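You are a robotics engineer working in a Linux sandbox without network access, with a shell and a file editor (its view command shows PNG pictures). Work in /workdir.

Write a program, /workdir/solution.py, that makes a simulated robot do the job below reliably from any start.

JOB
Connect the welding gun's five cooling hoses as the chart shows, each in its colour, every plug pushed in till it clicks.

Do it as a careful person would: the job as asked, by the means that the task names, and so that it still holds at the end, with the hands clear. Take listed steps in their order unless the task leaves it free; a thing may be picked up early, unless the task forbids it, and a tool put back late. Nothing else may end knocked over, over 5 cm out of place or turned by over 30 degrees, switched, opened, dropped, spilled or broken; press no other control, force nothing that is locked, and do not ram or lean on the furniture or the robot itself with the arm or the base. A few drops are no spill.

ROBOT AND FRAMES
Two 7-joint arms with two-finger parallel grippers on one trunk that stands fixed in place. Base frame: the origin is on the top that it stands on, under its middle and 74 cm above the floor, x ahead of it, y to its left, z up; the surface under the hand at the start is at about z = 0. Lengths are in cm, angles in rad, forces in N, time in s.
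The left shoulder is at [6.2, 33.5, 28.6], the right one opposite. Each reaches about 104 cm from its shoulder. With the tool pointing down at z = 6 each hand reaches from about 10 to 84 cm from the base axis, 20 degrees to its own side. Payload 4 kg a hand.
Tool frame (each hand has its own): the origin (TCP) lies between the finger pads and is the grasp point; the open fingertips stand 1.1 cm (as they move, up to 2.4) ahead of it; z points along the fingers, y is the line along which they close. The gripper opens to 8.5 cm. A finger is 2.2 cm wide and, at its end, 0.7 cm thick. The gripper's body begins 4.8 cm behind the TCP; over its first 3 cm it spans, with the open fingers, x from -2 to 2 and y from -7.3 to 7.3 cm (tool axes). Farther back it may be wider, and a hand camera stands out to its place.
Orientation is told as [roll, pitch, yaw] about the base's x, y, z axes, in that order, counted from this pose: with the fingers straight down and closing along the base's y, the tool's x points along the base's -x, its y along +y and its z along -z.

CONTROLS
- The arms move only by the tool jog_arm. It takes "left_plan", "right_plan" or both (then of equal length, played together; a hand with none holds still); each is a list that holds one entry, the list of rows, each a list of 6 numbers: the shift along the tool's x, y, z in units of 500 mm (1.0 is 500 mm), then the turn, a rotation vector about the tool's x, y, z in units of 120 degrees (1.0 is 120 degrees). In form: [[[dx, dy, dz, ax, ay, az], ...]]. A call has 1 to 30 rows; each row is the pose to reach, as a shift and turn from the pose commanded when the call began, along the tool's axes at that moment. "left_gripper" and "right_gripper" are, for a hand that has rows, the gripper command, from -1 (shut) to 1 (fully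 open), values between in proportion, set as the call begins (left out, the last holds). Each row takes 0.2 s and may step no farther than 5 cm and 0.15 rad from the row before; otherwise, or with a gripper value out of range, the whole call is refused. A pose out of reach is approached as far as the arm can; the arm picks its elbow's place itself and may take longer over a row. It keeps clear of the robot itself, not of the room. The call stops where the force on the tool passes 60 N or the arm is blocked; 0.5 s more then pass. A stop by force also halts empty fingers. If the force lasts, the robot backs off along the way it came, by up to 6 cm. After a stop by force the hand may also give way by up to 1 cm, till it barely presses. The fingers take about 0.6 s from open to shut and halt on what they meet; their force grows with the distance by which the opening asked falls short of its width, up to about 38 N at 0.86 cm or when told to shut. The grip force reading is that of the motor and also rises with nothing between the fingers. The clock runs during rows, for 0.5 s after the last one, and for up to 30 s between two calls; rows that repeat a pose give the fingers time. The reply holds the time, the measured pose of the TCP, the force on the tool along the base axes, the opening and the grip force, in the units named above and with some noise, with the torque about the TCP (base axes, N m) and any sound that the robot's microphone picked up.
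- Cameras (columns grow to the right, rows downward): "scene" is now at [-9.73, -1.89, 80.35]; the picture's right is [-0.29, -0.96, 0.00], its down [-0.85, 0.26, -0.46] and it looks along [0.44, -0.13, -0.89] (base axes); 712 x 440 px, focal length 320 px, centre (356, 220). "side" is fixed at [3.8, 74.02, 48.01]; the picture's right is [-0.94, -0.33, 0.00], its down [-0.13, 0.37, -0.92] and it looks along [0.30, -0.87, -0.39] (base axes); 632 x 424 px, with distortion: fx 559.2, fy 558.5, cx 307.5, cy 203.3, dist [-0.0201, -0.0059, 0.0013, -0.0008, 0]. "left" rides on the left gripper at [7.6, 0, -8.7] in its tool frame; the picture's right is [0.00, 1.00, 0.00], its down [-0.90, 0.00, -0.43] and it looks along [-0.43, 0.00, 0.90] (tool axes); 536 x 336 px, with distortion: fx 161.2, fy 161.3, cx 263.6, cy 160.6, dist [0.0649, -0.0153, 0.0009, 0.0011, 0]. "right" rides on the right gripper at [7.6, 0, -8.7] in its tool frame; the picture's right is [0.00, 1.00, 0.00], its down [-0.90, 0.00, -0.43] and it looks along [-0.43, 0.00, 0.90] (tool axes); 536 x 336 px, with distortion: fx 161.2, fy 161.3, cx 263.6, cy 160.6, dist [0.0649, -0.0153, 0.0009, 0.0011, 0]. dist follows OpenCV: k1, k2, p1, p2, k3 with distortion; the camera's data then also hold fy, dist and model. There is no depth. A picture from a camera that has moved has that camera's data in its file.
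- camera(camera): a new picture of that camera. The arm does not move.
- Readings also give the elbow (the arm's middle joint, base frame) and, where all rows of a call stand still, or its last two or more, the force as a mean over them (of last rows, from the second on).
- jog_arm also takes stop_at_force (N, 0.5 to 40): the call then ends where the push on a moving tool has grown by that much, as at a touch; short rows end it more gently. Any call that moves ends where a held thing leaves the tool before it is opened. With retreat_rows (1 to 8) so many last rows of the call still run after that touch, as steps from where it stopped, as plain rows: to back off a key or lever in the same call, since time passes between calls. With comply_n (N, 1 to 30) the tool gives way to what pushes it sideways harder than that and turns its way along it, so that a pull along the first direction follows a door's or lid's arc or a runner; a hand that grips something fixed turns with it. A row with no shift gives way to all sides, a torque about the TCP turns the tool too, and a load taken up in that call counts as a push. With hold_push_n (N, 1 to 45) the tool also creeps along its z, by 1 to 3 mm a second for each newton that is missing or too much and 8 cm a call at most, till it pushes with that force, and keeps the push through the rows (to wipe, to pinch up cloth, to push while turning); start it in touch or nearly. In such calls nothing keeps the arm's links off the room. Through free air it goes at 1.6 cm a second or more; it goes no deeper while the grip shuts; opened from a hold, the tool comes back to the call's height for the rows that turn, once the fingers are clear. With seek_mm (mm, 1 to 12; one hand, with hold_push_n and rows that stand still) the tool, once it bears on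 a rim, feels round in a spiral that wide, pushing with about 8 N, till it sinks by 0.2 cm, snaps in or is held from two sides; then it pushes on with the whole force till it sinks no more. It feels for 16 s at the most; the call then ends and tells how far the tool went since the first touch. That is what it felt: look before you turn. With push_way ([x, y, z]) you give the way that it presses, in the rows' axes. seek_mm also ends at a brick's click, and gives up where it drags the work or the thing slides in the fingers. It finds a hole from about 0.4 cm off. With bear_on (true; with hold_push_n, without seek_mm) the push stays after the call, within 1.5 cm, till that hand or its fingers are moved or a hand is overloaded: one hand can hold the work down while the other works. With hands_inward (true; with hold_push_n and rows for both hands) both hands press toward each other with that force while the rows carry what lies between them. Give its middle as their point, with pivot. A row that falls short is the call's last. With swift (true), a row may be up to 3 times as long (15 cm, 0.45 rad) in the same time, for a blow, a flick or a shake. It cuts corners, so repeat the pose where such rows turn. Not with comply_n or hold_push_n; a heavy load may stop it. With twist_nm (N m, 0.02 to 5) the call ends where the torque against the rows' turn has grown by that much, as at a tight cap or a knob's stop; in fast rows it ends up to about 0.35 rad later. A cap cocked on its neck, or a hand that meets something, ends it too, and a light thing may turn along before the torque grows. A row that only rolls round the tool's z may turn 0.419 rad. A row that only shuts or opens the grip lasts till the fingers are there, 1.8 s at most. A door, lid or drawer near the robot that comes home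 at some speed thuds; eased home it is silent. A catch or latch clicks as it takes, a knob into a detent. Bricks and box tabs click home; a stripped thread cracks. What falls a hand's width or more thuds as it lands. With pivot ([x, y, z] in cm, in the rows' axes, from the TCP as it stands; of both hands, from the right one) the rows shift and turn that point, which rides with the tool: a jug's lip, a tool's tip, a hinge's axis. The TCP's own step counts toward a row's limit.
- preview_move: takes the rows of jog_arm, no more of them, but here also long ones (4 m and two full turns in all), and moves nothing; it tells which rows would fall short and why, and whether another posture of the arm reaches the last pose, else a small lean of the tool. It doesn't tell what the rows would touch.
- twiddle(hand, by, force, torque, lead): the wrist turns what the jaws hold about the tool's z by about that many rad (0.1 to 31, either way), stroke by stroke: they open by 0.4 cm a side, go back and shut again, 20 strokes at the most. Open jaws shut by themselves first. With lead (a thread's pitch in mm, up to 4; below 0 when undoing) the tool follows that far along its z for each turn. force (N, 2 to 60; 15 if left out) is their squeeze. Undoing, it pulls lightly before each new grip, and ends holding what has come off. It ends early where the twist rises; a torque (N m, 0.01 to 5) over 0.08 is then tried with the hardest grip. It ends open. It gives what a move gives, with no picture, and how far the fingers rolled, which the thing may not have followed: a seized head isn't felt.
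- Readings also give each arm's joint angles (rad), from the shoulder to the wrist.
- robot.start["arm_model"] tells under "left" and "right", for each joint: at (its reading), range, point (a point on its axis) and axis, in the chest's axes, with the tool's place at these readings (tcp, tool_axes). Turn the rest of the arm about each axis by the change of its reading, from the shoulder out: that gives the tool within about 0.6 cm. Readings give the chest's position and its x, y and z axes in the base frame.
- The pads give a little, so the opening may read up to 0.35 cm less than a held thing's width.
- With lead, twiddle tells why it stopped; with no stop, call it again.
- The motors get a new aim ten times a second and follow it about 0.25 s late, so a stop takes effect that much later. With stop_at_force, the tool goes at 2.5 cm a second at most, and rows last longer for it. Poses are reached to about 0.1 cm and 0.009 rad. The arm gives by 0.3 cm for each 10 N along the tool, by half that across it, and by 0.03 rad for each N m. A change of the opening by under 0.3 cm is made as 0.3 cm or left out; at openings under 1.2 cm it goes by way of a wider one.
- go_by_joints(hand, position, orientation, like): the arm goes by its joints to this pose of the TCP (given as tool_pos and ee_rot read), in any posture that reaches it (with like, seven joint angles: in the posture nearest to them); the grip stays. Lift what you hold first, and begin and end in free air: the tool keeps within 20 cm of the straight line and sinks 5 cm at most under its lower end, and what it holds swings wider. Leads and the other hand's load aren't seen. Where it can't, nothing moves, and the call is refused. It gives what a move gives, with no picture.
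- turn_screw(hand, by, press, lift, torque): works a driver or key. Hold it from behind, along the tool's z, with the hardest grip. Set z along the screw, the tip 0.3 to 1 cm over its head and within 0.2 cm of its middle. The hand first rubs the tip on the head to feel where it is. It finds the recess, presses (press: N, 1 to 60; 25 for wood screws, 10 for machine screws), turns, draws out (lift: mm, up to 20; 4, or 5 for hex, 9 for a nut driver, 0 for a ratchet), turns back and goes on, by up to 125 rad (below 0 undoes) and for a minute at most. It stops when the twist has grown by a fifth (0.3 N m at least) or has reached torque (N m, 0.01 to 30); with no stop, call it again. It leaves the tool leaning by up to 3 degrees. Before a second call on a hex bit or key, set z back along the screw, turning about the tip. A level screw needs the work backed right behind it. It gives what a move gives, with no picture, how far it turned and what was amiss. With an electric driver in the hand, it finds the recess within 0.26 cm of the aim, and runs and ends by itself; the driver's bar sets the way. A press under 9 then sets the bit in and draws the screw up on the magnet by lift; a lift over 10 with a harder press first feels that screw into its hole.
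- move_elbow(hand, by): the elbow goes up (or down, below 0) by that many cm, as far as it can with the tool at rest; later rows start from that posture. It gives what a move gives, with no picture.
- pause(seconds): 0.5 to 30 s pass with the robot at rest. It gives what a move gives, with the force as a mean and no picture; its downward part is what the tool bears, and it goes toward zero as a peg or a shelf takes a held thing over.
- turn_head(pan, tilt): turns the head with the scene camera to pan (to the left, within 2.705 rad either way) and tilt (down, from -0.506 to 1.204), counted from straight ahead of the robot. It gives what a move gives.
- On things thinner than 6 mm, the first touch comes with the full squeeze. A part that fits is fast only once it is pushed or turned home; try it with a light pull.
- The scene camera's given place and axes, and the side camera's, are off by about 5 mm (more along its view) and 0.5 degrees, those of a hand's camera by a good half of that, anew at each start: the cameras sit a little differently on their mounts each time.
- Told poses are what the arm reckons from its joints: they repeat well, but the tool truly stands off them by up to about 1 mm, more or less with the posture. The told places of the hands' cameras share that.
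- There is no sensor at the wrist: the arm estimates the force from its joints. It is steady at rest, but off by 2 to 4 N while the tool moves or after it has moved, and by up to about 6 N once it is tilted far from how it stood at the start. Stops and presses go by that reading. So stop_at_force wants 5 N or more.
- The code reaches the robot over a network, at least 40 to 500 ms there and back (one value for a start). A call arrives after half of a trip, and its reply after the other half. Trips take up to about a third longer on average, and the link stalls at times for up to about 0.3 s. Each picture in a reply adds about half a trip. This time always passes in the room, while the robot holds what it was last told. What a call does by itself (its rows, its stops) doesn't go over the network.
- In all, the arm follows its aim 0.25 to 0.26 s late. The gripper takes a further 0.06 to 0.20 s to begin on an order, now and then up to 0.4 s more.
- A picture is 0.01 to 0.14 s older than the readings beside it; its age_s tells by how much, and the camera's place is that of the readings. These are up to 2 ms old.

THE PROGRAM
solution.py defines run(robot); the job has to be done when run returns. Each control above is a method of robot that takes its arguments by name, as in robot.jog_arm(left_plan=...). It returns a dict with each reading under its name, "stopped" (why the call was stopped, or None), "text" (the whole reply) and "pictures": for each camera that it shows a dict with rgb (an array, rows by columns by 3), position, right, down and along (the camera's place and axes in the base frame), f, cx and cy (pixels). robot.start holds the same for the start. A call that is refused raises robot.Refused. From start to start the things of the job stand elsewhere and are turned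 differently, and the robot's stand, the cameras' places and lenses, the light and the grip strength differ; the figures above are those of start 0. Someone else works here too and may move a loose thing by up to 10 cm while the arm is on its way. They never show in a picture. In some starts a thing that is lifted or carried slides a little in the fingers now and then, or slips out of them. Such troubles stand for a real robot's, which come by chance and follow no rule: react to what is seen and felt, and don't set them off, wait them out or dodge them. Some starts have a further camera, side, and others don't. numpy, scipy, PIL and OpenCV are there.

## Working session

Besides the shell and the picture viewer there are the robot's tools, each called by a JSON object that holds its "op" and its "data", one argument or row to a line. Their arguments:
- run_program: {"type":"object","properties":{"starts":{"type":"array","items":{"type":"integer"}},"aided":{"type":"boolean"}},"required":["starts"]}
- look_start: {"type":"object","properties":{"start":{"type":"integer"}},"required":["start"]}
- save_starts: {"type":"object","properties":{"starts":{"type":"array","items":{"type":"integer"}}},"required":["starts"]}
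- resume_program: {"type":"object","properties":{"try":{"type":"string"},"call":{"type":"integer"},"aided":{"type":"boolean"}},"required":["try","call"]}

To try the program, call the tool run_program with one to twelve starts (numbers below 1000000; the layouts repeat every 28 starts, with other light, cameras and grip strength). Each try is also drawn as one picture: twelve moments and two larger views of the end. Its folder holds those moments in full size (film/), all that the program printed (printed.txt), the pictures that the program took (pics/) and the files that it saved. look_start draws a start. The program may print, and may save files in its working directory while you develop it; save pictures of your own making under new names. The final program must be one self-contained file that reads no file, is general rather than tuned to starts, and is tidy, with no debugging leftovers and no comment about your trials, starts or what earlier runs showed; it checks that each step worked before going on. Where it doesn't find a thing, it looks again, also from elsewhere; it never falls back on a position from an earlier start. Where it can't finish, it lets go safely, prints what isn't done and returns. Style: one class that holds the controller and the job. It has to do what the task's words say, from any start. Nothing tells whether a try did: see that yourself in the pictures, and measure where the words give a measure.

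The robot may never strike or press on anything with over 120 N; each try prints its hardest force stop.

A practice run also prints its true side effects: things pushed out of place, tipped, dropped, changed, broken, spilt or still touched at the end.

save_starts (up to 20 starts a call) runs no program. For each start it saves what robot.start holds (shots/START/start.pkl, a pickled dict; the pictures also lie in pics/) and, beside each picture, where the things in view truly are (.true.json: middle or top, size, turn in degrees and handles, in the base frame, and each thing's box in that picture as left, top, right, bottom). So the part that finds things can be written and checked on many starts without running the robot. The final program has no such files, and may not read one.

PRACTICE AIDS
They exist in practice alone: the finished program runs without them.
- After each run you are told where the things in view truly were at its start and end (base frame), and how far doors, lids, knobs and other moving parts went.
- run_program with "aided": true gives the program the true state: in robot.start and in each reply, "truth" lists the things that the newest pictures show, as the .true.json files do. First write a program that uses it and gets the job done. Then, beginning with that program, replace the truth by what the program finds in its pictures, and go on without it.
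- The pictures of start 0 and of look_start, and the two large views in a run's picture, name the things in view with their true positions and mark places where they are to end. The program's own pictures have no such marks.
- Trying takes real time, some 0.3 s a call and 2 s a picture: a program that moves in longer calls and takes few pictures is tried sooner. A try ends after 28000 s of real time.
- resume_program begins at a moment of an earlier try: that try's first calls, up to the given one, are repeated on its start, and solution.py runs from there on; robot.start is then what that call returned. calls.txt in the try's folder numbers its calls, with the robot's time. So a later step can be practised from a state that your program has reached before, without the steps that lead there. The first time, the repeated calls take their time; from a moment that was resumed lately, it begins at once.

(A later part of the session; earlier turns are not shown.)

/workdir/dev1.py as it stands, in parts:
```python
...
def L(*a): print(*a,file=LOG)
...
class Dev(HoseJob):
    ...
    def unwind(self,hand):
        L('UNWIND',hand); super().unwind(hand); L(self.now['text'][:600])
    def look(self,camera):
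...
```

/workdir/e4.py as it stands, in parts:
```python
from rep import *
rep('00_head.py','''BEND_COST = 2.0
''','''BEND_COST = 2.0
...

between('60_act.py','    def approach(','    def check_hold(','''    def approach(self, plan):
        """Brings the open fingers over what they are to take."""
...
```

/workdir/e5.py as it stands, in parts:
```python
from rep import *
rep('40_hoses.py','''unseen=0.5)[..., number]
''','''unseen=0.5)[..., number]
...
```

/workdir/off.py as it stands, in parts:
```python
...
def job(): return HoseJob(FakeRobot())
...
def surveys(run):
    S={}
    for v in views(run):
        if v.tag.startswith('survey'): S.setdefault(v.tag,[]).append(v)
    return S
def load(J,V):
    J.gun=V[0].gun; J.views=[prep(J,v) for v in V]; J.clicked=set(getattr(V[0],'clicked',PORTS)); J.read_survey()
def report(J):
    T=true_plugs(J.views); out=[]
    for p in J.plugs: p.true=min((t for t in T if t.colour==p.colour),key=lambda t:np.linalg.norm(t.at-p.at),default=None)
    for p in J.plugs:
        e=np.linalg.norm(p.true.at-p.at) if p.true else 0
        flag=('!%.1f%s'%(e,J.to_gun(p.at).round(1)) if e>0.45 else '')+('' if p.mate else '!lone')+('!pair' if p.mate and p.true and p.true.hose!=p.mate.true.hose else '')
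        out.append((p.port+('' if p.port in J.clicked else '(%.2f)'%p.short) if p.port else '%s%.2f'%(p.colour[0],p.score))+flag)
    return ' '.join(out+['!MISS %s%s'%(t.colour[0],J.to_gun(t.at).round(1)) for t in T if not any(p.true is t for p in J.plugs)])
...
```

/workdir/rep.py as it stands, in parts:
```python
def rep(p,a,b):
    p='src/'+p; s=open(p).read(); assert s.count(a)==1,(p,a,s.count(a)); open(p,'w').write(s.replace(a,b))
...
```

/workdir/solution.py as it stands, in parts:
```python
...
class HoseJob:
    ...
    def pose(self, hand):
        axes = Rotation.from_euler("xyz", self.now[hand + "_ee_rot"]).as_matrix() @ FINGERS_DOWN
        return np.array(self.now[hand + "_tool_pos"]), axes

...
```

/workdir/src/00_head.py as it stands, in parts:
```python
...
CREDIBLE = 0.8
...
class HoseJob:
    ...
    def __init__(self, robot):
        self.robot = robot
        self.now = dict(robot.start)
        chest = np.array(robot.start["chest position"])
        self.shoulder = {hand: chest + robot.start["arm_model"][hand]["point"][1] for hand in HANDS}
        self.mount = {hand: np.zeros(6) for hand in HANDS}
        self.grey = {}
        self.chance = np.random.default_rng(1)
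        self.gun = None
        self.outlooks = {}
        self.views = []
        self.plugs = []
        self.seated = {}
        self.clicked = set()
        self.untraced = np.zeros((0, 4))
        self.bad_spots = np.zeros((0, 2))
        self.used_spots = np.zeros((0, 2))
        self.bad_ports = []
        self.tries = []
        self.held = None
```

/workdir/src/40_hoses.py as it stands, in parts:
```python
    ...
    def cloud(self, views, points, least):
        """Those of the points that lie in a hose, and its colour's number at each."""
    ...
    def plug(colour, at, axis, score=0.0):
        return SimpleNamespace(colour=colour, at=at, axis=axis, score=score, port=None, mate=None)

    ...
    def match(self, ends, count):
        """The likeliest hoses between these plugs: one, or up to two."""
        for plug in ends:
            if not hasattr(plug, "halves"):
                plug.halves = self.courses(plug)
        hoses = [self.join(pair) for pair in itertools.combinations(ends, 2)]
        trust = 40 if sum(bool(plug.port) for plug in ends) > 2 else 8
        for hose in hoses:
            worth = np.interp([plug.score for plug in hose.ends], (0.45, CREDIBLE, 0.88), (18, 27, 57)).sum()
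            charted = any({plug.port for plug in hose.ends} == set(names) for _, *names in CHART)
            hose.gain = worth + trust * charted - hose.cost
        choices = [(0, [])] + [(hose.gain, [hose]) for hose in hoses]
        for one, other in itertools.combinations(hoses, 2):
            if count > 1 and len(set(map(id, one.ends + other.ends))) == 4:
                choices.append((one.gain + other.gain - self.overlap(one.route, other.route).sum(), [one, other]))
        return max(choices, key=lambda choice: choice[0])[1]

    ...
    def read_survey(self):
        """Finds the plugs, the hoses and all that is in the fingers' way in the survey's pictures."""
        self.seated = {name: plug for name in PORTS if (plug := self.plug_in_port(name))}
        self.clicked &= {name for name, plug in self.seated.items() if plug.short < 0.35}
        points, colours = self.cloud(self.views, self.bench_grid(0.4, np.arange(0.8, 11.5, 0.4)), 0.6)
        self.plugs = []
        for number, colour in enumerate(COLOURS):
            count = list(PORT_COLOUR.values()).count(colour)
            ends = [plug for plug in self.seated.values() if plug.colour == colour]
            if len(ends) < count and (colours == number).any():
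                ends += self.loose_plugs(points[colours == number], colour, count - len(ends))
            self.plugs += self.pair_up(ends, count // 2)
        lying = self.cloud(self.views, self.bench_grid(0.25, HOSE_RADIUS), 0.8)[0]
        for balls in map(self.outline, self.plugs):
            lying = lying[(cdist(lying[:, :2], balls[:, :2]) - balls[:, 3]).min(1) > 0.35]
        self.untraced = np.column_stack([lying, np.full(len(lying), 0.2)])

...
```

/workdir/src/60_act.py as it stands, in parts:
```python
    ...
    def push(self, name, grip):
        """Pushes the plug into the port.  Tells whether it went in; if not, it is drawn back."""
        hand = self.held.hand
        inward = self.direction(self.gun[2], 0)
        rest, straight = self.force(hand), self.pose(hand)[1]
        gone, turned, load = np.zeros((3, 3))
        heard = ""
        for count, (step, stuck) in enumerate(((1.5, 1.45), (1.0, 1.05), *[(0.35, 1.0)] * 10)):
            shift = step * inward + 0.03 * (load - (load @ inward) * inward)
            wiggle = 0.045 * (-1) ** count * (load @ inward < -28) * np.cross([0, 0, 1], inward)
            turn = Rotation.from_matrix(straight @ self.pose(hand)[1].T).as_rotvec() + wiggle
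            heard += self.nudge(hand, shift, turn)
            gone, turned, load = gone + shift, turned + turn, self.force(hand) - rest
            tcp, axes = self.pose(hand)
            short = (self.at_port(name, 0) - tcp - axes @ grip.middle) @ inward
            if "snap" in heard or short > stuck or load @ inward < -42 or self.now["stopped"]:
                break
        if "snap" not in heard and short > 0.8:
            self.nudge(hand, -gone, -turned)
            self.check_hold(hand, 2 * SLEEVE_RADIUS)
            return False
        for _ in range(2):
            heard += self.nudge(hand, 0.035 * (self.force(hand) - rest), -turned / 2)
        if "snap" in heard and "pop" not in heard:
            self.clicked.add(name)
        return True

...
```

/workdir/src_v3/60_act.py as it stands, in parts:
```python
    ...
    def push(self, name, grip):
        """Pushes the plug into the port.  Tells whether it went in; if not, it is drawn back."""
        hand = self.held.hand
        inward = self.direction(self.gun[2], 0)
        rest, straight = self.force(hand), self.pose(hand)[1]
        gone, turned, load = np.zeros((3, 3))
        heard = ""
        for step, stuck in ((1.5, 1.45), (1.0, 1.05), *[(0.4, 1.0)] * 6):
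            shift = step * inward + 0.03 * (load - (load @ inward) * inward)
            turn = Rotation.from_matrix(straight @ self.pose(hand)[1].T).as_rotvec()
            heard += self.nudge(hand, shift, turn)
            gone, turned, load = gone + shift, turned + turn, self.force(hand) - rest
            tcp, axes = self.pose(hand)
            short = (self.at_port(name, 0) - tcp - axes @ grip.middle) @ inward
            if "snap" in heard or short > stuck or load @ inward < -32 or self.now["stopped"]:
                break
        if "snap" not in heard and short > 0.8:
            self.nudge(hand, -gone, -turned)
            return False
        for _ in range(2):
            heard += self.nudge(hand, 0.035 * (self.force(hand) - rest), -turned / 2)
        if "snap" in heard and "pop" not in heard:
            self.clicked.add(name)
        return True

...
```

View /workdir/v/a.png

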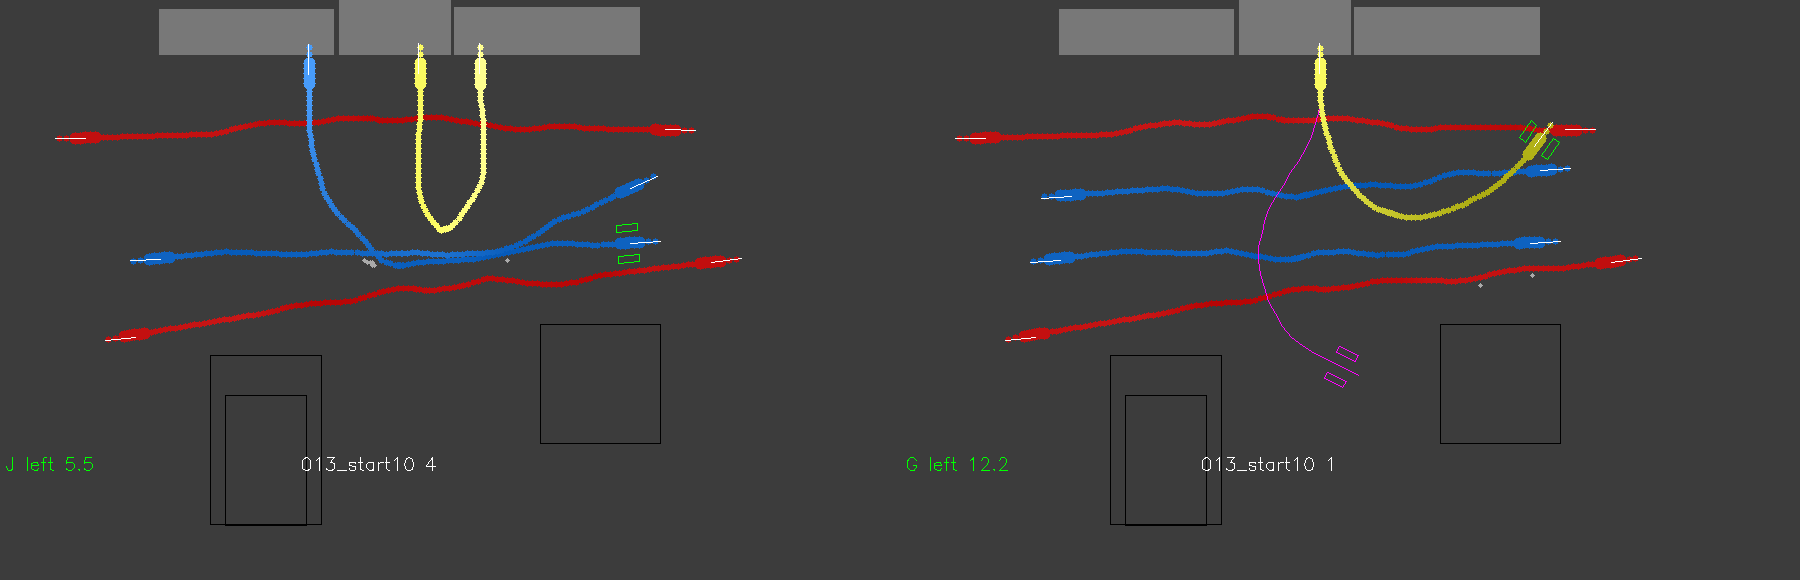

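```bash
cd /workdir; cat > e6.py <<'EOF'
from rep import *
rep('00_head.py','''        self.seated = {}
''','''        self.pairs = np.zeros((0, 2, 3))
        self.seated = {}
''')
rep('40_hoses.py','''            hose.gain = worth + trust * charted - hose.cost
''','''            moved = np.linalg.norm(self.pairs - [plug.at for plug in hose.ends], axis=2).sum(1).min(initial=np.inf)
            hose.gain = worth + trust * charted + 18 * np.exp(-moved / 4) - hose.cost
''')
rep('40_hoses.py','''"""The likeliest hoses between these plugs: one, or up to two."""''','''"""The likeliest hoses between these plugs, one or up to two; plugs that were a pair before tend to stay so."""''')
rep('40_hoses.py','''        lying = self.cloud(''','''        pairs = [(plug.at, plug.mate.at) for plug in self.plugs if plug.mate and min(plug.score, plug.mate.score) > CREDIBLE]
        self.pairs = np.vstack([self.pairs, np.reshape(pairs, (-1, 2, 3))])
        lying = self.cloud(''')
rep('60_act.py','''        for count, (step, stuck) in enumerate(((1.5, 1.45), (1.0, 1.05), *[(0.35, 1.0)] * 10)):
            shift = step * inward + 0.03 * (load - (load @ inward) * inward)
            wiggle = 0.045 * (-1) ** count * (load @ inward < -28) * np.cross([0, 0, 1], inward)
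            turn = Rotation.from_matrix(straight @ self.pose(hand)[1].T).as_rotvec() + wiggle
''','''        for step, stuck in ((1.5, 1.45), (1.0, 1.05), *[(0.4, 1.0)] * 6):
            shift = step * inward + 0.03 * (load - (load @ inward) * inward)
            turn = Rotation.from_matrix(straight @ self.pose(hand)[1].T).as_rotvec()
''')
rep('60_act.py','load @ inward < -42 or','load @ inward < -38 or')
s=open('dev1.py').read().replace("super().unwind(hand); L(self.now['text'][:600])","super().unwind(hand); L('  q',self.now[hand+'_joint angles'])"); open('dev1.py','w').write(s)
EOF
python3 e6.py; cat > t_seq.py <<'EOF'
from off import *
for a in sys.argv[1:]:
    run,only=a.split(':'); S=surveys(run); J=job()
    for k in (only.split(',') if only else [t[6:] for t in S]):
        V=S['survey'+k]; load(J,V); print(run[4:],k,report(J),flush=True)
        for v in V:
            for k in ('hues','free','rgb'): vars(v).pop(k,None)
EOF
python3 t_seq.py 013_start10:3,4;  cat src/*.py dev1.py > solution.py
```

```text
start10 3 r0.95 r0.95 r0.94 r0.93 b0.95 b0.95 b0.93 b0.93 F G
start10 4 r0.95 r0.94 r0.94 r0.93 D b0.94 b0.94 b0.92 F G
```

{"op": "run_program", "data": {
  "starts": [28,29,30,31,32,34,36,37,38,39,40,41],
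  "aided": true
}}

```text
start 28: the program ran to its end; ended at 1103 s after 657 calls; force stops 0; side effects: none; picture: runs/014_start28/film.png
truly, at the start (base frame, cm): blue cooling hose middle [26.1, -4.2, 0.4]; blue hose plug middle [27.2, 19.7, 0.8], turned 176.0 degrees; blue hose plug middle [26.2, -28.1, 0.8], turned 2.0 degrees; blue cooling hose middle [39.5, -11.6, 0.4]; blue hose plug middle [44.0, 11.9, 0.8], turned 170.0 degrees; blue hose plug middle [36.3, -35.3, 0.8], turned -9.0 degrees; yellow cooling hose middle [43.4, -12.9, 0.6]; yellow hose plug middle [40.9, 4.3, 0.9], turned 25.0 degrees; yellow hose plug middle [45.2, -30.2, 0.8], turned -174.0 degrees; red cooling hose middle [20.1, -9.0, 0.4]; red hose plug middle [14.7, 19.9, 0.8], turned 14.0 degrees; red hose plug middle [24.5, -38.1, 0.8], turned 11.0 degrees; red cooling hose middle [33.0, -6.3, 0.4]; red hose plug middle [32.4, 23.1, 0.8], turned 4.0 degrees; red hose plug middle [32.5, -35.7, 0.8], turned 1.0 degrees; wiper caddy middle [41.5, 39.0, 3.0], turned -90.0 degrees
truly, at the end (base frame, cm): blue cooling hose middle [35.1, 0.3, 3.3]; blue hose plug middle [47.5, 4.9, 4.5], turned 100.0 degrees; blue hose plug middle [47.5, -5.5, 6.0], turned -89.0 degrees; blue cooling hose middle [36.5, -12.6, 2.5]; blue hose plug middle [47.5, 0.6, 4.5], turned 92.0 degrees; blue hose plug middle [47.5, -25.7, 3.6], turned -81.0 degrees; yellow cooling hose middle [38.1, -13.4, 6.6]; yellow hose plug middle [47.5, -10.5, 6.0], turned 92.0 degrees; yellow hose plug middle [47.5, -16.5, 9.2], turned -89.0 degrees; red cooling hose middle [34.7, -3.8, 4.7]; red hose plug middle [47.5, 13.5, 4.5], turned 90.0 degrees; red hose plug middle [47.5, -20.8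, 9.2], turned 52.0 degrees; red cooling hose middle [35.9, -10.4, 1.8]; red hose plug middle [47.5, 9.2, 4.5], turned 93.0 degrees; red hose plug middle [47.5, -30.0, 3.6], turned 83.0 degrees; wiper caddy middle [41.5, 39.0, 3.0], turned -90.0 degrees
Port E: the fingers do not hold what they should.
All five hoses are connected and have clicked.

start 29: the program ran to its end; ended at 959 s after 534 calls; force stops 0; side effects: none; picture: runs/014_start29/film.png
truly, at the start (base frame, cm): blue cooling hose middle [30.4, -25.8, 0.4]; blue hose plug middle [26.0, -2.4, 0.8], turned -172.0 degrees; blue hose plug middle [39.6, -47.5, 0.8], turned 29.0 degrees; blue cooling hose middle [38.3, -28.8, 0.7]; blue hose plug middle [28.9, -6.8, 0.8], turned -155.0 degrees; blue hose plug middle [46.1, -51.4, 0.8], turned 14.0 degrees; yellow cooling hose middle [45.4, -12.5, 0.5]; yellow hose plug middle [44.0, 4.9, 0.8], turned 174.0 degrees; yellow hose plug middle [46.4, -29.9, 0.8], turned 176.0 degrees; red cooling hose middle [25.5, -16.7, 0.4]; red hose plug middle [22.9, 12.6, 0.8], turned 8.0 degrees; red hose plug middle [27.0, -46.1, 0.8], turned 4.0 degrees; red cooling hose middle [36.9, -17.3, 0.6]; red hose plug middle [41.0, 11.7, 0.8], turned -6.0 degrees; red hose plug middle [29.0, -45.5, 0.9], turned 97.0 degrees
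truly, at the end (base frame, cm): blue cooling hose middle [35.2, -5.5, 3.0]; blue hose plug middle [47.5, -0.1, 4.5], turned 91.0 degrees; blue hose plug middle [47.5, -10.5, 6.0], turned 81.0 degrees; blue cooling hose middle [36.4, -17.6, 2.4]; blue hose plug middle [47.5, -4.4, 4.5], turned 96.0 degrees; blue hose plug middle [47.5, -30.8, 3.6], turned 89.0 degrees; yellow cooling hose middle [38.0, -18.5, 6.9]; yellow hose plug middle [47.5, -15.5, 6.0], turned -90.0 degrees; yellow hose plug middle [47.5, -21.5, 9.2], turned 90.0 degrees; red cooling hose middle [34.8, -8.9, 4.3]; red hose plug middle [47.5, 8.5, 4.5], turned -109.0 degrees; red hose plug middle [47.5, -25.8, 9.2], turned -89.0 degrees; red cooling hose middle [35.9, -15.4, 1.8]; red hose plug middle [47.5, 4.2, 4.5], turned -99.0 degrees; red hose plug middle [47.5, -35.1, 3.6], turned 88.0 degrees; wiper caddy middle [41.5, 34.0, 3.0], turned -90.0 degrees
it found no way there; nothing moved
All five hoses are connected and have clicked.

start 30: the program ran to its end; ended at 1418 s after 788 calls; force stops 0; side effects: none; picture: runs/014_start30/film.png
truly, at the start (base frame, cm): blue cooling hose middle [20.2, -25.9, 0.7]; blue hose plug middle [27.1, -3.1, 1.5], turned 159.0 degrees; blue hose plug middle [16.3, -49.4, 0.8], turned -8.0 degrees; blue cooling hose middle [39.2, -19.6, 0.4]; blue hose plug middle [38.7, 4.3, 0.8], turned -177.0 degrees; blue hose plug middle [40.9, -43.5, 0.8], turned 3.0 degrees; yellow cooling hose middle [37.4, -19.1, 1.0]; yellow hose plug middle [32.1, -2.6, 0.8], turned -160.0 degrees; yellow hose plug middle [39.5, -36.2, 0.9], turned 8.0 degrees; red cooling hose middle [25.6, -22.0, 0.4]; red hose plug middle [19.0,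 6.5, 0.8], turned 15.0 degrees; red hose plug middle [30.8, -51.0, 0.8], turned 12.0 degrees; red cooling hose middle [31.7, -22.2, 0.4]; red hose plug middle [26.1, 6.7, 0.8], turned 12.0 degrees; red hose plug middle [36.6, -51.3, 0.8], turned 11.0 degrees
truly, at the end (base frame, cm): blue cooling hose middle [30.2, -10.5, 3.0]; blue hose plug middle [42.5, -5.1, 4.5], turned 94.0 degrees; blue hose plug middle [42.5, -15.5, 6.0], turned 89.0 degrees; blue cooling hose middle [31.6, -22.6, 2.2]; blue hose plug middle [42.5, -9.4, 4.5], turned -91.0 degrees; blue hose plug middle [42.5, -35.8, 3.6], turned 87.0 degrees; yellow cooling hose middle [32.9, -23.9, 7.0]; yellow hose plug middle [42.5, -20.5, 6.0], turned 89.0 degrees; yellow hose plug middle [42.4, -26.5, 9.2], turned 91.0 degrees; red cooling hose middle [29.7, -15.4, 4.4]; red hose plug middle [42.4, 3.5, 4.5], turned -146.0 degrees; red hose plug middle [42.5, -30.8, 9.2], turned 94.0 degrees; red cooling hose middle [30.7, -20.4, 1.8]; red hose plug middle [42.5, -0.8, 4.5], turned 119.0 degrees; red hose plug middle [42.5, -40.1, 3.6], turned 84.0 degrees; wiper caddy middle [36.5, 29.0, 3.0], turned -90.0 degrees
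Port G: the plug has slid too far in the fingers.
Port H: the plug has slid too far in the fingers.
Port H: the plug has slid too far in the fingers.
All five hoses are connected and have clicked.

start 31: the program ran to its end; ended at 2682 s after 1569 calls; force stops 0; side effects: none; picture: runs/014_start31/film.png
truly, at the start (base frame, cm): blue cooling hose middle [25.6, -15.6, 0.4]; blue hose plug middle [28.6, 8.2, 0.8], turned 172.0 degrees; blue hose plug middle [23.7, -39.4, 0.8], turned -3.0 degrees; blue cooling hose middle [36.9, -0.5, 0.4]; blue hose plug middle [38.6, 23.3, 0.8], turned 174.0 degrees; blue hose plug middle [36.3, -24.4, 0.8], turned 1.0 degrees; yellow cooling hose middle [42.8, -4.3, 0.5]; yellow hose plug middle [43.3, 13.1, 0.8], turned 167.0 degrees; yellow hose plug middle [41.8, -21.7, 0.8], turned 169.0 degrees; red cooling hose middle [22.3, -1.0, 0.4]; red hose plug middle [20.7, 28.3, 0.8], turned 6.0 degrees; red hose plug middle [22.9, -30.4, 0.8], turned 3.0 degrees; red cooling hose middle [34.2, -6.9, 0.4]; red hose plug middle [32.2, 22.4, 0.8], turned 7.0 degrees; red hose plug middle [35.3, -36.3, 0.8], turned 4.0 degrees; wiper caddy middle [41.5, 44.0, 3.0], turned -90.0 degrees
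truly, at the end (base frame, cm): blue cooling hose middle [23.7, -14.5, 0.4]; blue hose plug middle [27.0, 9.2, 0.8], turned -3.0 degrees; blue hose plug middle [20.2, -38.2, 0.8], turned -13.0 degrees; blue cooling hose middle [28.8, -7.4, 1.2]; blue hose plug middle [38.8, 14.2, 0.8], turned -28.0 degrees; blue hose plug middle [22.9, -30.4, 0.8], turned 170.0 degrees; yellow cooling hose middle [34.5, -7.6, 5.1]; yellow hose plug middle [34.6, 4.9, 0.9], turned 150.0 degrees; yellow hose plug middle [47.5, -11.5, 9.2], turned 128.0 degrees; red cooling hose middle [19.7, -9.8, 0.4]; red hose plug middle [14.7, 18.8, 0.8], turned 13.0 degrees; red hose plug middle [17.6, -38.7, 0.8], turned 168.0 degrees; red cooling hose middle [35.7, -5.5, 1.5]; red hose plug middle [47.5, 14.2, 4.5], turned -174.0 degrees; red hose plug middle [41.0, -32.9, 0.8], turned 24.0 degrees; wiper caddy middle [41.5, 44.0, 3.0], turned -90.0 degrees
Port G: the fingers do not hold what they should.
Port B: the plug is not where it was seen.
Port K: the plug did not enter.
Port J: the plug is not where it was seen.
Port K: the plug has slid too far in the fingers.
Port K: the plug is not where it was seen.
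Port K: the plug is not where it was seen.
Port K: the fingers do not hold what they should.
Port K: the plug is not where it was seen.
Not done: F-G, D-J, B-K, C-E, A-H

start 32: the program ran to its end; ended at 972 s after 567 calls; force stops 0; side effects: none; picture: runs/014_start32/film.png
truly, at the start (base frame, cm): blue cooling hose middle [27.0, -16.0, 0.4]; blue hose plug middle [27.9, 7.9, 0.8], turned 177.0 degrees; blue hose plug middle [27.2, -39.9, 0.8], turned 2.0 degrees; blue cooling hose middle [34.7, -7.8, 0.4]; blue hose plug middle [36.1, 16.1, 0.8], turned 178.0 degrees; blue hose plug middle [34.3, -31.7, 0.8], turned 0.0 degrees; yellow cooling hose middle [39.0, -3.3, 0.9]; yellow hose plug middle [31.9, 12.6, 0.8], turned 24.0 degrees; yellow hose plug middle [47.3, -18.6, 0.8], turned -152.0 degrees; red cooling hose middle [21.8, -11.5, 0.4]; red hose plug middle [18.8, 17.7, 0.8], turned 9.0 degrees; red hose plug middle [23.8, -40.9, 0.8], turned 6.0 degrees; red cooling hose middle [41.6, -14.2, 0.4]; red hose plug middle [44.4, 15.1, 0.8], turned -7.0 degrees; red hose plug middle [38.5, -43.5, 0.8], turned -5.0 degrees
truly, at the end (base frame, cm): blue cooling hose middle [35.3, -7.0, 3.0]; blue hose plug middle [47.4, -0.1, 4.5], turned 108.0 degrees; blue hose plug middle [47.5, -10.5, 6.0], turned 90.0 degrees; blue cooling hose middle [36.5, -17.6, 2.4]; blue hose plug middle [47.5, -4.4, 4.5], turned 93.0 degrees; blue hose plug middle [47.5, -30.8, 3.6], turned 88.0 degrees; yellow cooling hose middle [38.2, -18.7, 6.5]; yellow hose plug middle [47.5, -15.5, 6.0], turned -90.0 degrees; yellow hose plug middle [47.5, -21.5, 9.2], turned -90.0 degrees; red cooling hose middle [34.7, -9.1, 4.5]; red hose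 plug middle [47.5, 8.5, 4.5], turned 102.0 degrees; red hose plug middle [47.5, -25.8, 9.2], turned -99.0 degrees; red cooling hose middle [35.9, -15.5, 1.9]; red hose plug middle [47.5, 4.2, 4.5], turned 95.0 degrees; red hose plug middle [47.5, -35.1, 3.6], turned 85.0 degrees; wiper caddy middle [41.5, 34.0, 3.0], turned -90.0 degrees
Port E: the plug has slid too far in the fingers.
All five hoses are connected and have clicked.

start 34: the program ran to its end; ended at 1218 s after 642 calls; force stops 0; side effects: none; picture: runs/014_start34/film.png
truly, at the start (base frame, cm): blue cooling hose middle [23.2, -1.0, 0.7]; blue hose plug middle [27.6, 22.5, 0.8], turned 165.0 degrees; blue hose plug middle [20.1, -24.5, 0.8], turned -10.0 degrees; blue cooling hose middle [35.8, -6.9, 0.4]; blue hose plug middle [34.3, 17.0, 0.8], turned -178.0 degrees; blue hose plug middle [38.4, -30.7, 0.8], turned 8.0 degrees; yellow cooling hose middle [41.4, 6.6, 0.5]; yellow hose plug middle [38.7, 23.8, 0.8], turned 178.0 degrees; yellow hose plug middle [43.5, -10.7, 0.8], turned 180.0 degrees; red cooling hose middle [21.6, -3.2, 1.1]; red hose plug middle [20.0, 26.1, 0.8], turned 7.0 degrees; red hose plug middle [22.9, -32.4, 0.8], turned 173.0 degrees; red cooling hose middle [31.7, -2.7, 0.4]; red hose plug middle [31.6, 26.7, 0.8], turned 4.0 degrees; red hose plug middle [30.7, -32.1, 0.8], turned 0.0 degrees
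truly, at the end (base frame, cm): blue cooling hose middle [35.4, 4.8, 3.7]; blue hose plug middle [47.5, 9.9, 4.5], turned 90.0 degrees; blue hose plug middle [47.5, -0.5, 6.0], turned 91.0 degrees; blue cooling hose middle [36.6, -7.7, 2.3]; blue hose plug middle [47.5, 5.6, 4.5], turned 91.0 degrees; blue hose plug middle [47.5, -20.8, 3.6], turned 80.0 degrees; yellow cooling hose middle [38.2, -8.7, 5.8]; yellow hose plug middle [47.5, -5.5, 6.0], turned 90.0 degrees; yellow hose plug middle [47.5, -11.5, 9.2], turned -79.0 degrees; red cooling hose middle [35.4, 2.7, 4.7]; red hose plug middle [47.5, 18.5, 4.5], turned -90.0 degrees; red hose plug middle [47.5, -15.7, 9.2], turned -91.0 degrees; red cooling hose middle [35.7, -5.6, 1.8]; red hose plug middle [47.5, 14.2, 4.5], turned 101.0 degrees; red hose plug middle [47.5, -25.1, 3.6], turned -84.0 degrees; wiper caddy middle [41.5, 44.0, 3.0], turned -90.0 degrees
All five hoses are connected and have clicked.

start 36: the program ran to its end; ended at 1061 s after 587 calls; force stops 0; side effects: none; picture: runs/014_start36/film.png
truly, at the start (base frame, cm): blue cooling hose middle [26.5, -20.4, 0.4]; blue hose plug middle [26.5, 3.5, 0.8], turned 179.0 degrees; blue hose plug middle [27.5, -44.3, 0.8], turned 4.0 degrees; blue cooling hose middle [44.8, -38.3, 0.4]; blue hose plug middle [46.5, -14.5, 0.8], turned -165.0 degrees; blue hose plug middle [44.2, -62.3, 0.8], turned -3.0 degrees; yellow cooling hose middle [47.2, -28.0, 0.9]; yellow hose plug middle [43.9, -11.0, 0.9], turned 18.0 degrees; yellow hose plug middle [48.4, -45.4, 0.8], turned 178.0 degrees; red cooling hose middle [23.8, -33.3, 0.4]; red hose plug middle [22.2, -4.0, 0.8], turned 6.0 degrees; red hose plug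 middle [24.4, -62.7, 0.8], turned 3.0 degrees; red cooling hose middle [45.1, -31.4, 1.2]; red hose plug middle [45.3, -2.2, 0.9], turned 11.0 degrees; red hose plug middle [40.0, -60.2, 0.8], turned 161.0 degrees; wiper caddy middle [41.5, 19.0, 3.0], turned -90.0 degrees
truly, at the end (base frame, cm): blue cooling hose middle [35.1, -20.2, 3.6]; blue hose plug middle [47.5, -15.1, 4.5], turned -95.0 degrees; blue hose plug middle [47.5, -25.5, 6.0], turned 91.0 degrees; blue cooling hose middle [36.5, -32.7, 2.2]; blue hose plug middle [47.5, -19.4, 4.5], turned 91.0 degrees; blue hose plug middle [47.5, -45.8, 3.6], turned 84.0 degrees; yellow cooling hose middle [38.2, -33.6, 6.1]; yellow hose plug middle [47.5, -30.4, 6.0], turned -91.0 degrees; yellow hose plug middle [47.5, -36.5, 9.2], turned -87.0 degrees; red cooling hose middle [34.6, -23.9, 4.9]; red hose plug middle [47.5, -6.5, 4.5], turned 87.0 degrees; red hose plug middle [47.5, -40.8, 9.2], turned -83.0 degrees; red cooling hose middle [36.1, -29.9, 3.7]; red hose plug middle [47.5, -10.8, 4.5], turned 90.0 degrees; red hose plug middle [47.5, -50.1, 3.6], turned 89.0 degrees; caddy end panel middle [41.0, 42.5, 4.5], turned -90.0 degrees
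Port D: something is in the way of the fingers.
All five hoses are connected and have clicked.

start 37: the program ran to its end; ended at 1251 s after 700 calls; force stops 0; side effects: none; picture: runs/014_start37/film.png
truly, at the start (base frame, cm): blue cooling hose middle [31.6, -1.7, 0.7]; blue hose plug middle [37.1, 21.6, 0.8], turned 173.0 degrees; blue hose plug middle [23.4, -24.1, 0.8], turned -29.0 degrees; blue cooling hose middle [37.6, -10.5, 1.0]; blue hose plug middle [31.9, 12.4, 0.9], turned -160.0 degrees; blue hose plug middle [35.9, -33.8, 0.8], turned -14.0 degrees; yellow cooling hose middle [41.4, -3.6, 0.5]; yellow hose plug middle [42.2, 13.8, 0.8], turned -5.0 degrees; yellow hose plug middle [40.3, -21.0, 0.8], turned 179.0 degrees; red cooling hose middle [27.5, -20.0, 0.9]; red hose plug middle [19.7, 8.4, 0.8], turned 20.0 degrees; red hose plug middle [34.1, -48.6, 0.9], turned 171.0 degrees; red cooling hose middle [31.9, -7.0, 0.6]; red hose plug middle [29.4, 21.7, 0.8], turned 8.0 degrees; red hose plug middle [26.3, -35.2, 0.9], turned 87.0 degrees
truly, at the end (base frame, cm): blue cooling hose middle [35.3, -0.8, 2.8]; blue hose plug middle [47.5, 4.9, 4.5], turned -91.0 degrees; blue hose plug middle [47.5, -5.5, 6.0], turned -88.0 degrees; blue cooling hose middle [36.6, -12.7, 2.1]; blue hose plug middle [47.5, 0.6, 4.5], turned 95.0 degrees; blue hose plug middle [47.5, -25.8, 3.6], turned 85.0 degrees; yellow cooling hose middle [38.0, -13.6, 6.9]; yellow hose plug middle [47.5, -10.5, 6.0], turned -93.0 degrees; yellow hose plug middle [47.5, -16.5, 9.2], turned 91.0 degrees; red cooling hose middle [35.6, -5.3, 4.2]; red hose plug middle [47.5, 13.5, 4.5], turned -89.0 degrees; red hose plug middle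 [47.5, -20.8, 9.2], turned -90.0 degrees; red cooling hose middle [35.5, -9.6, 2.5]; red hose plug middle [47.5, 9.2, 4.5], turned 151.0 degrees; red hose plug middle [47.5, -30.1, 3.6], turned -85.0 degrees; wiper caddy middle [41.5, 39.0, 3.0], turned -90.0 degrees
Port K: the fingers do not hold what they should.
Port K: something is in the way of the fingers.
Port K: the fingers do not hold what they should.
Port K: the fingers do not hold what they should.
Port K: something is in the way of the fingers.
All five hoses are connected and have clicked.

start 38: the program ran to its end; ended at 1366 s after 719 calls; force stops 0; side effects: none; picture: runs/014_start38/film.png
truly, at the start (base frame, cm): blue cooling hose middle [19.1, -13.0, 0.4]; blue hose plug middle [18.5, 10.9, 0.8], turned -175.0 degrees; blue hose plug middle [20.1, -36.9, 0.8], turned 1.0 degrees; blue cooling hose middle [25.8, -14.1, 0.4]; blue hose plug middle [24.9, 9.8, 0.8], turned -179.0 degrees; blue hose plug middle [27.7, -37.9, 0.8], turned 7.0 degrees; yellow cooling hose middle [37.1, -11.6, 0.5]; yellow hose plug middle [36.8, 5.8, 0.8], turned 169.0 degrees; yellow hose plug middle [36.7, -29.0, 0.8], turned 172.0 degrees; red cooling hose middle [14.8, -15.7, 0.4]; red hose plug middle [10.8, 13.4, 0.8], turned 8.0 degrees; red hose plug middle [18.2, -45.0, 0.8], turned 8.0 degrees; red cooling hose middle [31.9, -10.9, 0.4]; red hose plug middle [30.7, 18.4, 0.8], turned 5.0 degrees; red hose plug middle [32.0, -40.3, 0.8], turned 2.0 degrees
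truly, at the end (base frame, cm): blue cooling hose middle [25.2, -5.4, 3.0]; blue hose plug middle [37.5, -0.1, 4.5], turned 103.0 degrees; blue hose plug middle [37.5, -10.5, 6.0], turned 90.0 degrees; blue cooling hose middle [26.5, -17.7, 2.4]; blue hose plug middle [37.5, -4.4, 4.5], turned 91.0 degrees; blue hose plug middle [37.5, -30.8, 3.6], turned -79.0 degrees; yellow cooling hose middle [28.0, -18.4, 6.8]; yellow hose plug middle [37.5, -15.5, 6.0], turned 90.0 degrees; yellow hose plug middle [37.5, -21.5, 9.2], turned 90.0 degrees; red cooling hose middle [24.8, -8.9, 4.4]; red hose plug middle [37.5, 8.5, 4.5], turned 102.0 degrees; red hose plug middle [37.5, -25.8, 9.2], turned -81.0 degrees; red cooling hose middle [25.9, -15.5, 1.8]; red hose plug middle [37.5, 4.2, 4.5], turned -106.0 degrees; red hose plug middle [37.5, -35.1, 3.6], turned -80.0 degrees; wiper caddy middle [31.5, 34.0, 3.0], turned -90.0 degrees
Port H: something is in the way of the fingers.
All five hoses are connected and have clicked.

start 39: the program ran to its end; ended at 1411 s after 762 calls; force stops 0; side effects: none; picture: runs/014_start39/film.png
truly, at the start (base frame, cm): blue cooling hose middle [22.3, -9.3, 0.4]; blue hose plug middle [21.6, 14.6, 0.8], turned -180.0 degrees; blue hose plug middle [24.1, -33.1, 0.8], turned 6.0 degrees; blue cooling hose middle [34.9, -25.0, 0.4]; blue hose plug middle [39.2, -1.5, 0.8], turned -4.0 degrees; blue hose plug middle [30.2, -48.5, 0.8], turned -13.0 degrees; yellow cooling hose middle [42.6, -3.3, 0.5]; yellow hose plug middle [41.9, 14.0, 0.8], turned 5.0 degrees; yellow hose plug middle [41.5, -20.6, 0.8], turned 174.0 degrees; red cooling hose middle [16.1, -23.0, 0.4]; red hose plug middle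 [14.4, 6.4, 0.8], turned 6.0 degrees; red cooling hose middle [26.8, -13.2, 0.4]; red hose plug middle [27.4, 16.2, 0.8], turned 2.0 degrees; red hose plug middle [25.3, -42.5, 0.8], turned -1.0 degrees
truly, at the end (base frame, cm): blue cooling hose middle [30.1, -5.3, 3.2]; blue hose plug middle [42.5, -0.1, 4.5], turned 114.0 degrees; blue hose plug middle [42.5, -10.5, 6.0], turned 90.0 degrees; blue cooling hose middle [31.5, -17.5, 2.4]; blue hose plug middle [42.5, -4.4, 4.5], turned -92.0 degrees; blue hose plug middle [42.5, -30.8, 3.6], turned 89.0 degrees; yellow cooling hose middle [33.0, -19.0, 7.4]; yellow hose plug middle [42.5, -15.4, 6.0], turned 89.0 degrees; yellow hose plug middle [42.5, -21.5, 9.2], turned 91.0 degrees; red cooling hose middle [30.0, -9.0, 3.7]; red hose plug middle [42.5, 8.5, 4.5], turned -99.0 degrees; red hose plug middle [42.5, -25.8, 9.2], turned 87.0 degrees; red cooling hose middle [30.9, -15.5, 1.9]; red hose plug middle [42.5, 4.2, 4.5], turned 105.0 degrees; red hose plug middle [42.5, -35.1, 3.6], turned -90.0 degrees; wiper caddy middle [36.5, 34.0, 3.0], turned -90.0 degrees
Port G: the plug has slid too far in the fingers.
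Port J: something is in the way of the fingers.
All five hoses are connected and have clicked.

start 40: the program ran to its end; ended at 1471 s after 767 calls; force stops 0; side effects: none; picture: runs/014_start40/film.png
truly, at the start (base frame, cm): blue cooling hose middle [24.0, -13.4, 0.4]; blue hose plug middle [18.9, 10.0, 0.8], turned -169.0 degrees; blue hose plug middle [30.3, -36.5, 0.8], turned 17.0 degrees; blue cooling hose middle [31.7, -5.8, 0.4]; blue hose plug middle [29.5, 18.0, 0.8], turned -176.0 degrees; blue hose plug middle [35.0, -29.5, 0.8], turned 10.0 degrees; yellow cooling hose middle [36.7, -5.3, 0.5]; yellow hose plug middle [36.2, 12.1, 0.8], turned 170.0 degrees; yellow hose plug middle [36.6, -22.7, 0.8], turned 173.0 degrees; red cooling hose middle [14.1, -18.1, 0.4]; red hose plug middle [12.8, 11.3, 0.8], turned 5.0 degrees; red hose plug middle [14.3, -47.5, 0.8], turned 3.0 degrees; red cooling hose middle [18.2, -8.3, 0.4]; red hose plug middle [17.5, 21.1, 0.8], turned 4.0 degrees; red hose plug middle [17.8, -37.7, 0.8], turned 1.0 degrees
truly, at the end (base frame, cm): blue cooling hose middle [25.9, -0.7, 6.2]; blue hose plug middle [37.5, 4.9, 4.5], turned 91.0 degrees; blue hose plug middle [37.5, -5.5, 6.0], turned 88.0 degrees; blue cooling hose middle [26.6, -12.4, 2.0]; blue hose plug middle [37.5, 0.6, 4.5], turned -135.0 degrees; blue hose plug middle [37.5, -25.8, 3.6], turned 88.0 degrees; yellow cooling hose middle [28.6, -14.9, 5.8]; yellow hose plug middle [37.5, -10.5, 6.0], turned -91.0 degrees; yellow hose plug middle [37.5, -16.5, 9.2], turned -88.0 degrees; red cooling hose middle [25.4, -3.1, 4.5]; red hose plug middle [37.5, 13.5, 4.5], turned 100.0 degrees; red hose plug middle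 [37.5, -20.8, 9.2], turned 86.0 degrees; red cooling hose middle [26.5, -9.8, 3.3]; red hose plug middle [37.5, 9.2, 4.5], turned -126.0 degrees; red hose plug middle [37.5, -30.1, 3.6], turned 90.0 degrees; wiper caddy middle [31.5, 39.0, 3.0], turned -90.0 degrees
Port F: the plug has slid too far in the fingers.
All five hoses are connected and have clicked.

start 41: the program ran to its end; ended at 1521 s after 805 calls; force stops 0; side effects: none; picture: runs/014_start41/film.png
truly, at the start (base frame, cm): blue cooling hose middle [36.2, -23.6, 1.0]; blue hose plug middle [28.9, -1.0, 0.8], turned -166.0 degrees; blue hose plug middle [46.3, -45.1, 1.0], turned 58.0 degrees; blue cooling hose middle [29.0, -9.8, 1.1]; blue hose plug middle [39.9, 10.6, 0.8], turned 161.0 degrees; blue hose plug middle [10.9, -24.2, 0.8], turned -62.0 degrees; yellow cooling hose middle [45.9, -20.3, 0.5]; yellow hose plug middle [46.6, -2.9, 0.8], turned -1.0 degrees; yellow hose plug middle [43.5, -37.5, 0.8], turned 167.0 degrees; red cooling hose middle [25.3, -13.7, 0.4]; red hose plug middle [21.8, 15.5, 0.8], turned 10.0 degrees; red hose plug middle [27.8, -43.0, 0.8], turned 7.0 degrees; red cooling hose middle [42.2, -12.7, 0.4]; red hose plug middle [46.2, 16.4, 0.8], turned 169.0 degrees; red hose plug middle [34.4, -40.8, 0.8], turned 156.0 degrees
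truly, at the end (base frame, cm): blue cooling hose middle [37.5, -10.1, 2.2]; blue hose plug middle [47.4, 0.7, 4.5], turned 120.0 degrees; blue hose plug middle [47.5, -25.7, 3.6], turned 88.0 degrees; blue cooling hose middle [37.0, -5.2, 4.2]; blue hose plug middle [47.5, 4.9, 4.5], turned -87.0 degrees; blue hose plug middle [47.5, -5.5, 6.0], turned -88.0 degrees; yellow cooling hose middle [38.1, -13.8, 6.1]; yellow hose plug middle [47.5, -10.4, 6.0], turned 125.0 degrees; yellow hose plug middle [47.5, -16.5, 9.2], turned 90.0 degrees; red cooling hose middle [34.8, -4.0, 4.2]; red hose plug middle [47.5, 13.5, 4.5], turned -142.0 degrees; red hose plug middle [47.5, -20.8, 9.2], turned 87.0 degrees; red cooling hose middle [35.8, -10.7, 2.0]; red hose plug middle [47.5, 9.2, 4.5], turned 91.0 degrees; red hose plug middle [47.4, -30.1, 3.6], turned 80.0 degrees; wiper caddy middle [41.5, 39.0, 3.0], turned -90.0 degrees
Port F: the fingers do not hold what they should.
Port B: something is in the way of the fingers.
Port B: something is in the way of the fingers.
Port B: the left hand did not get through.
All five hoses are connected and have clicked.
```

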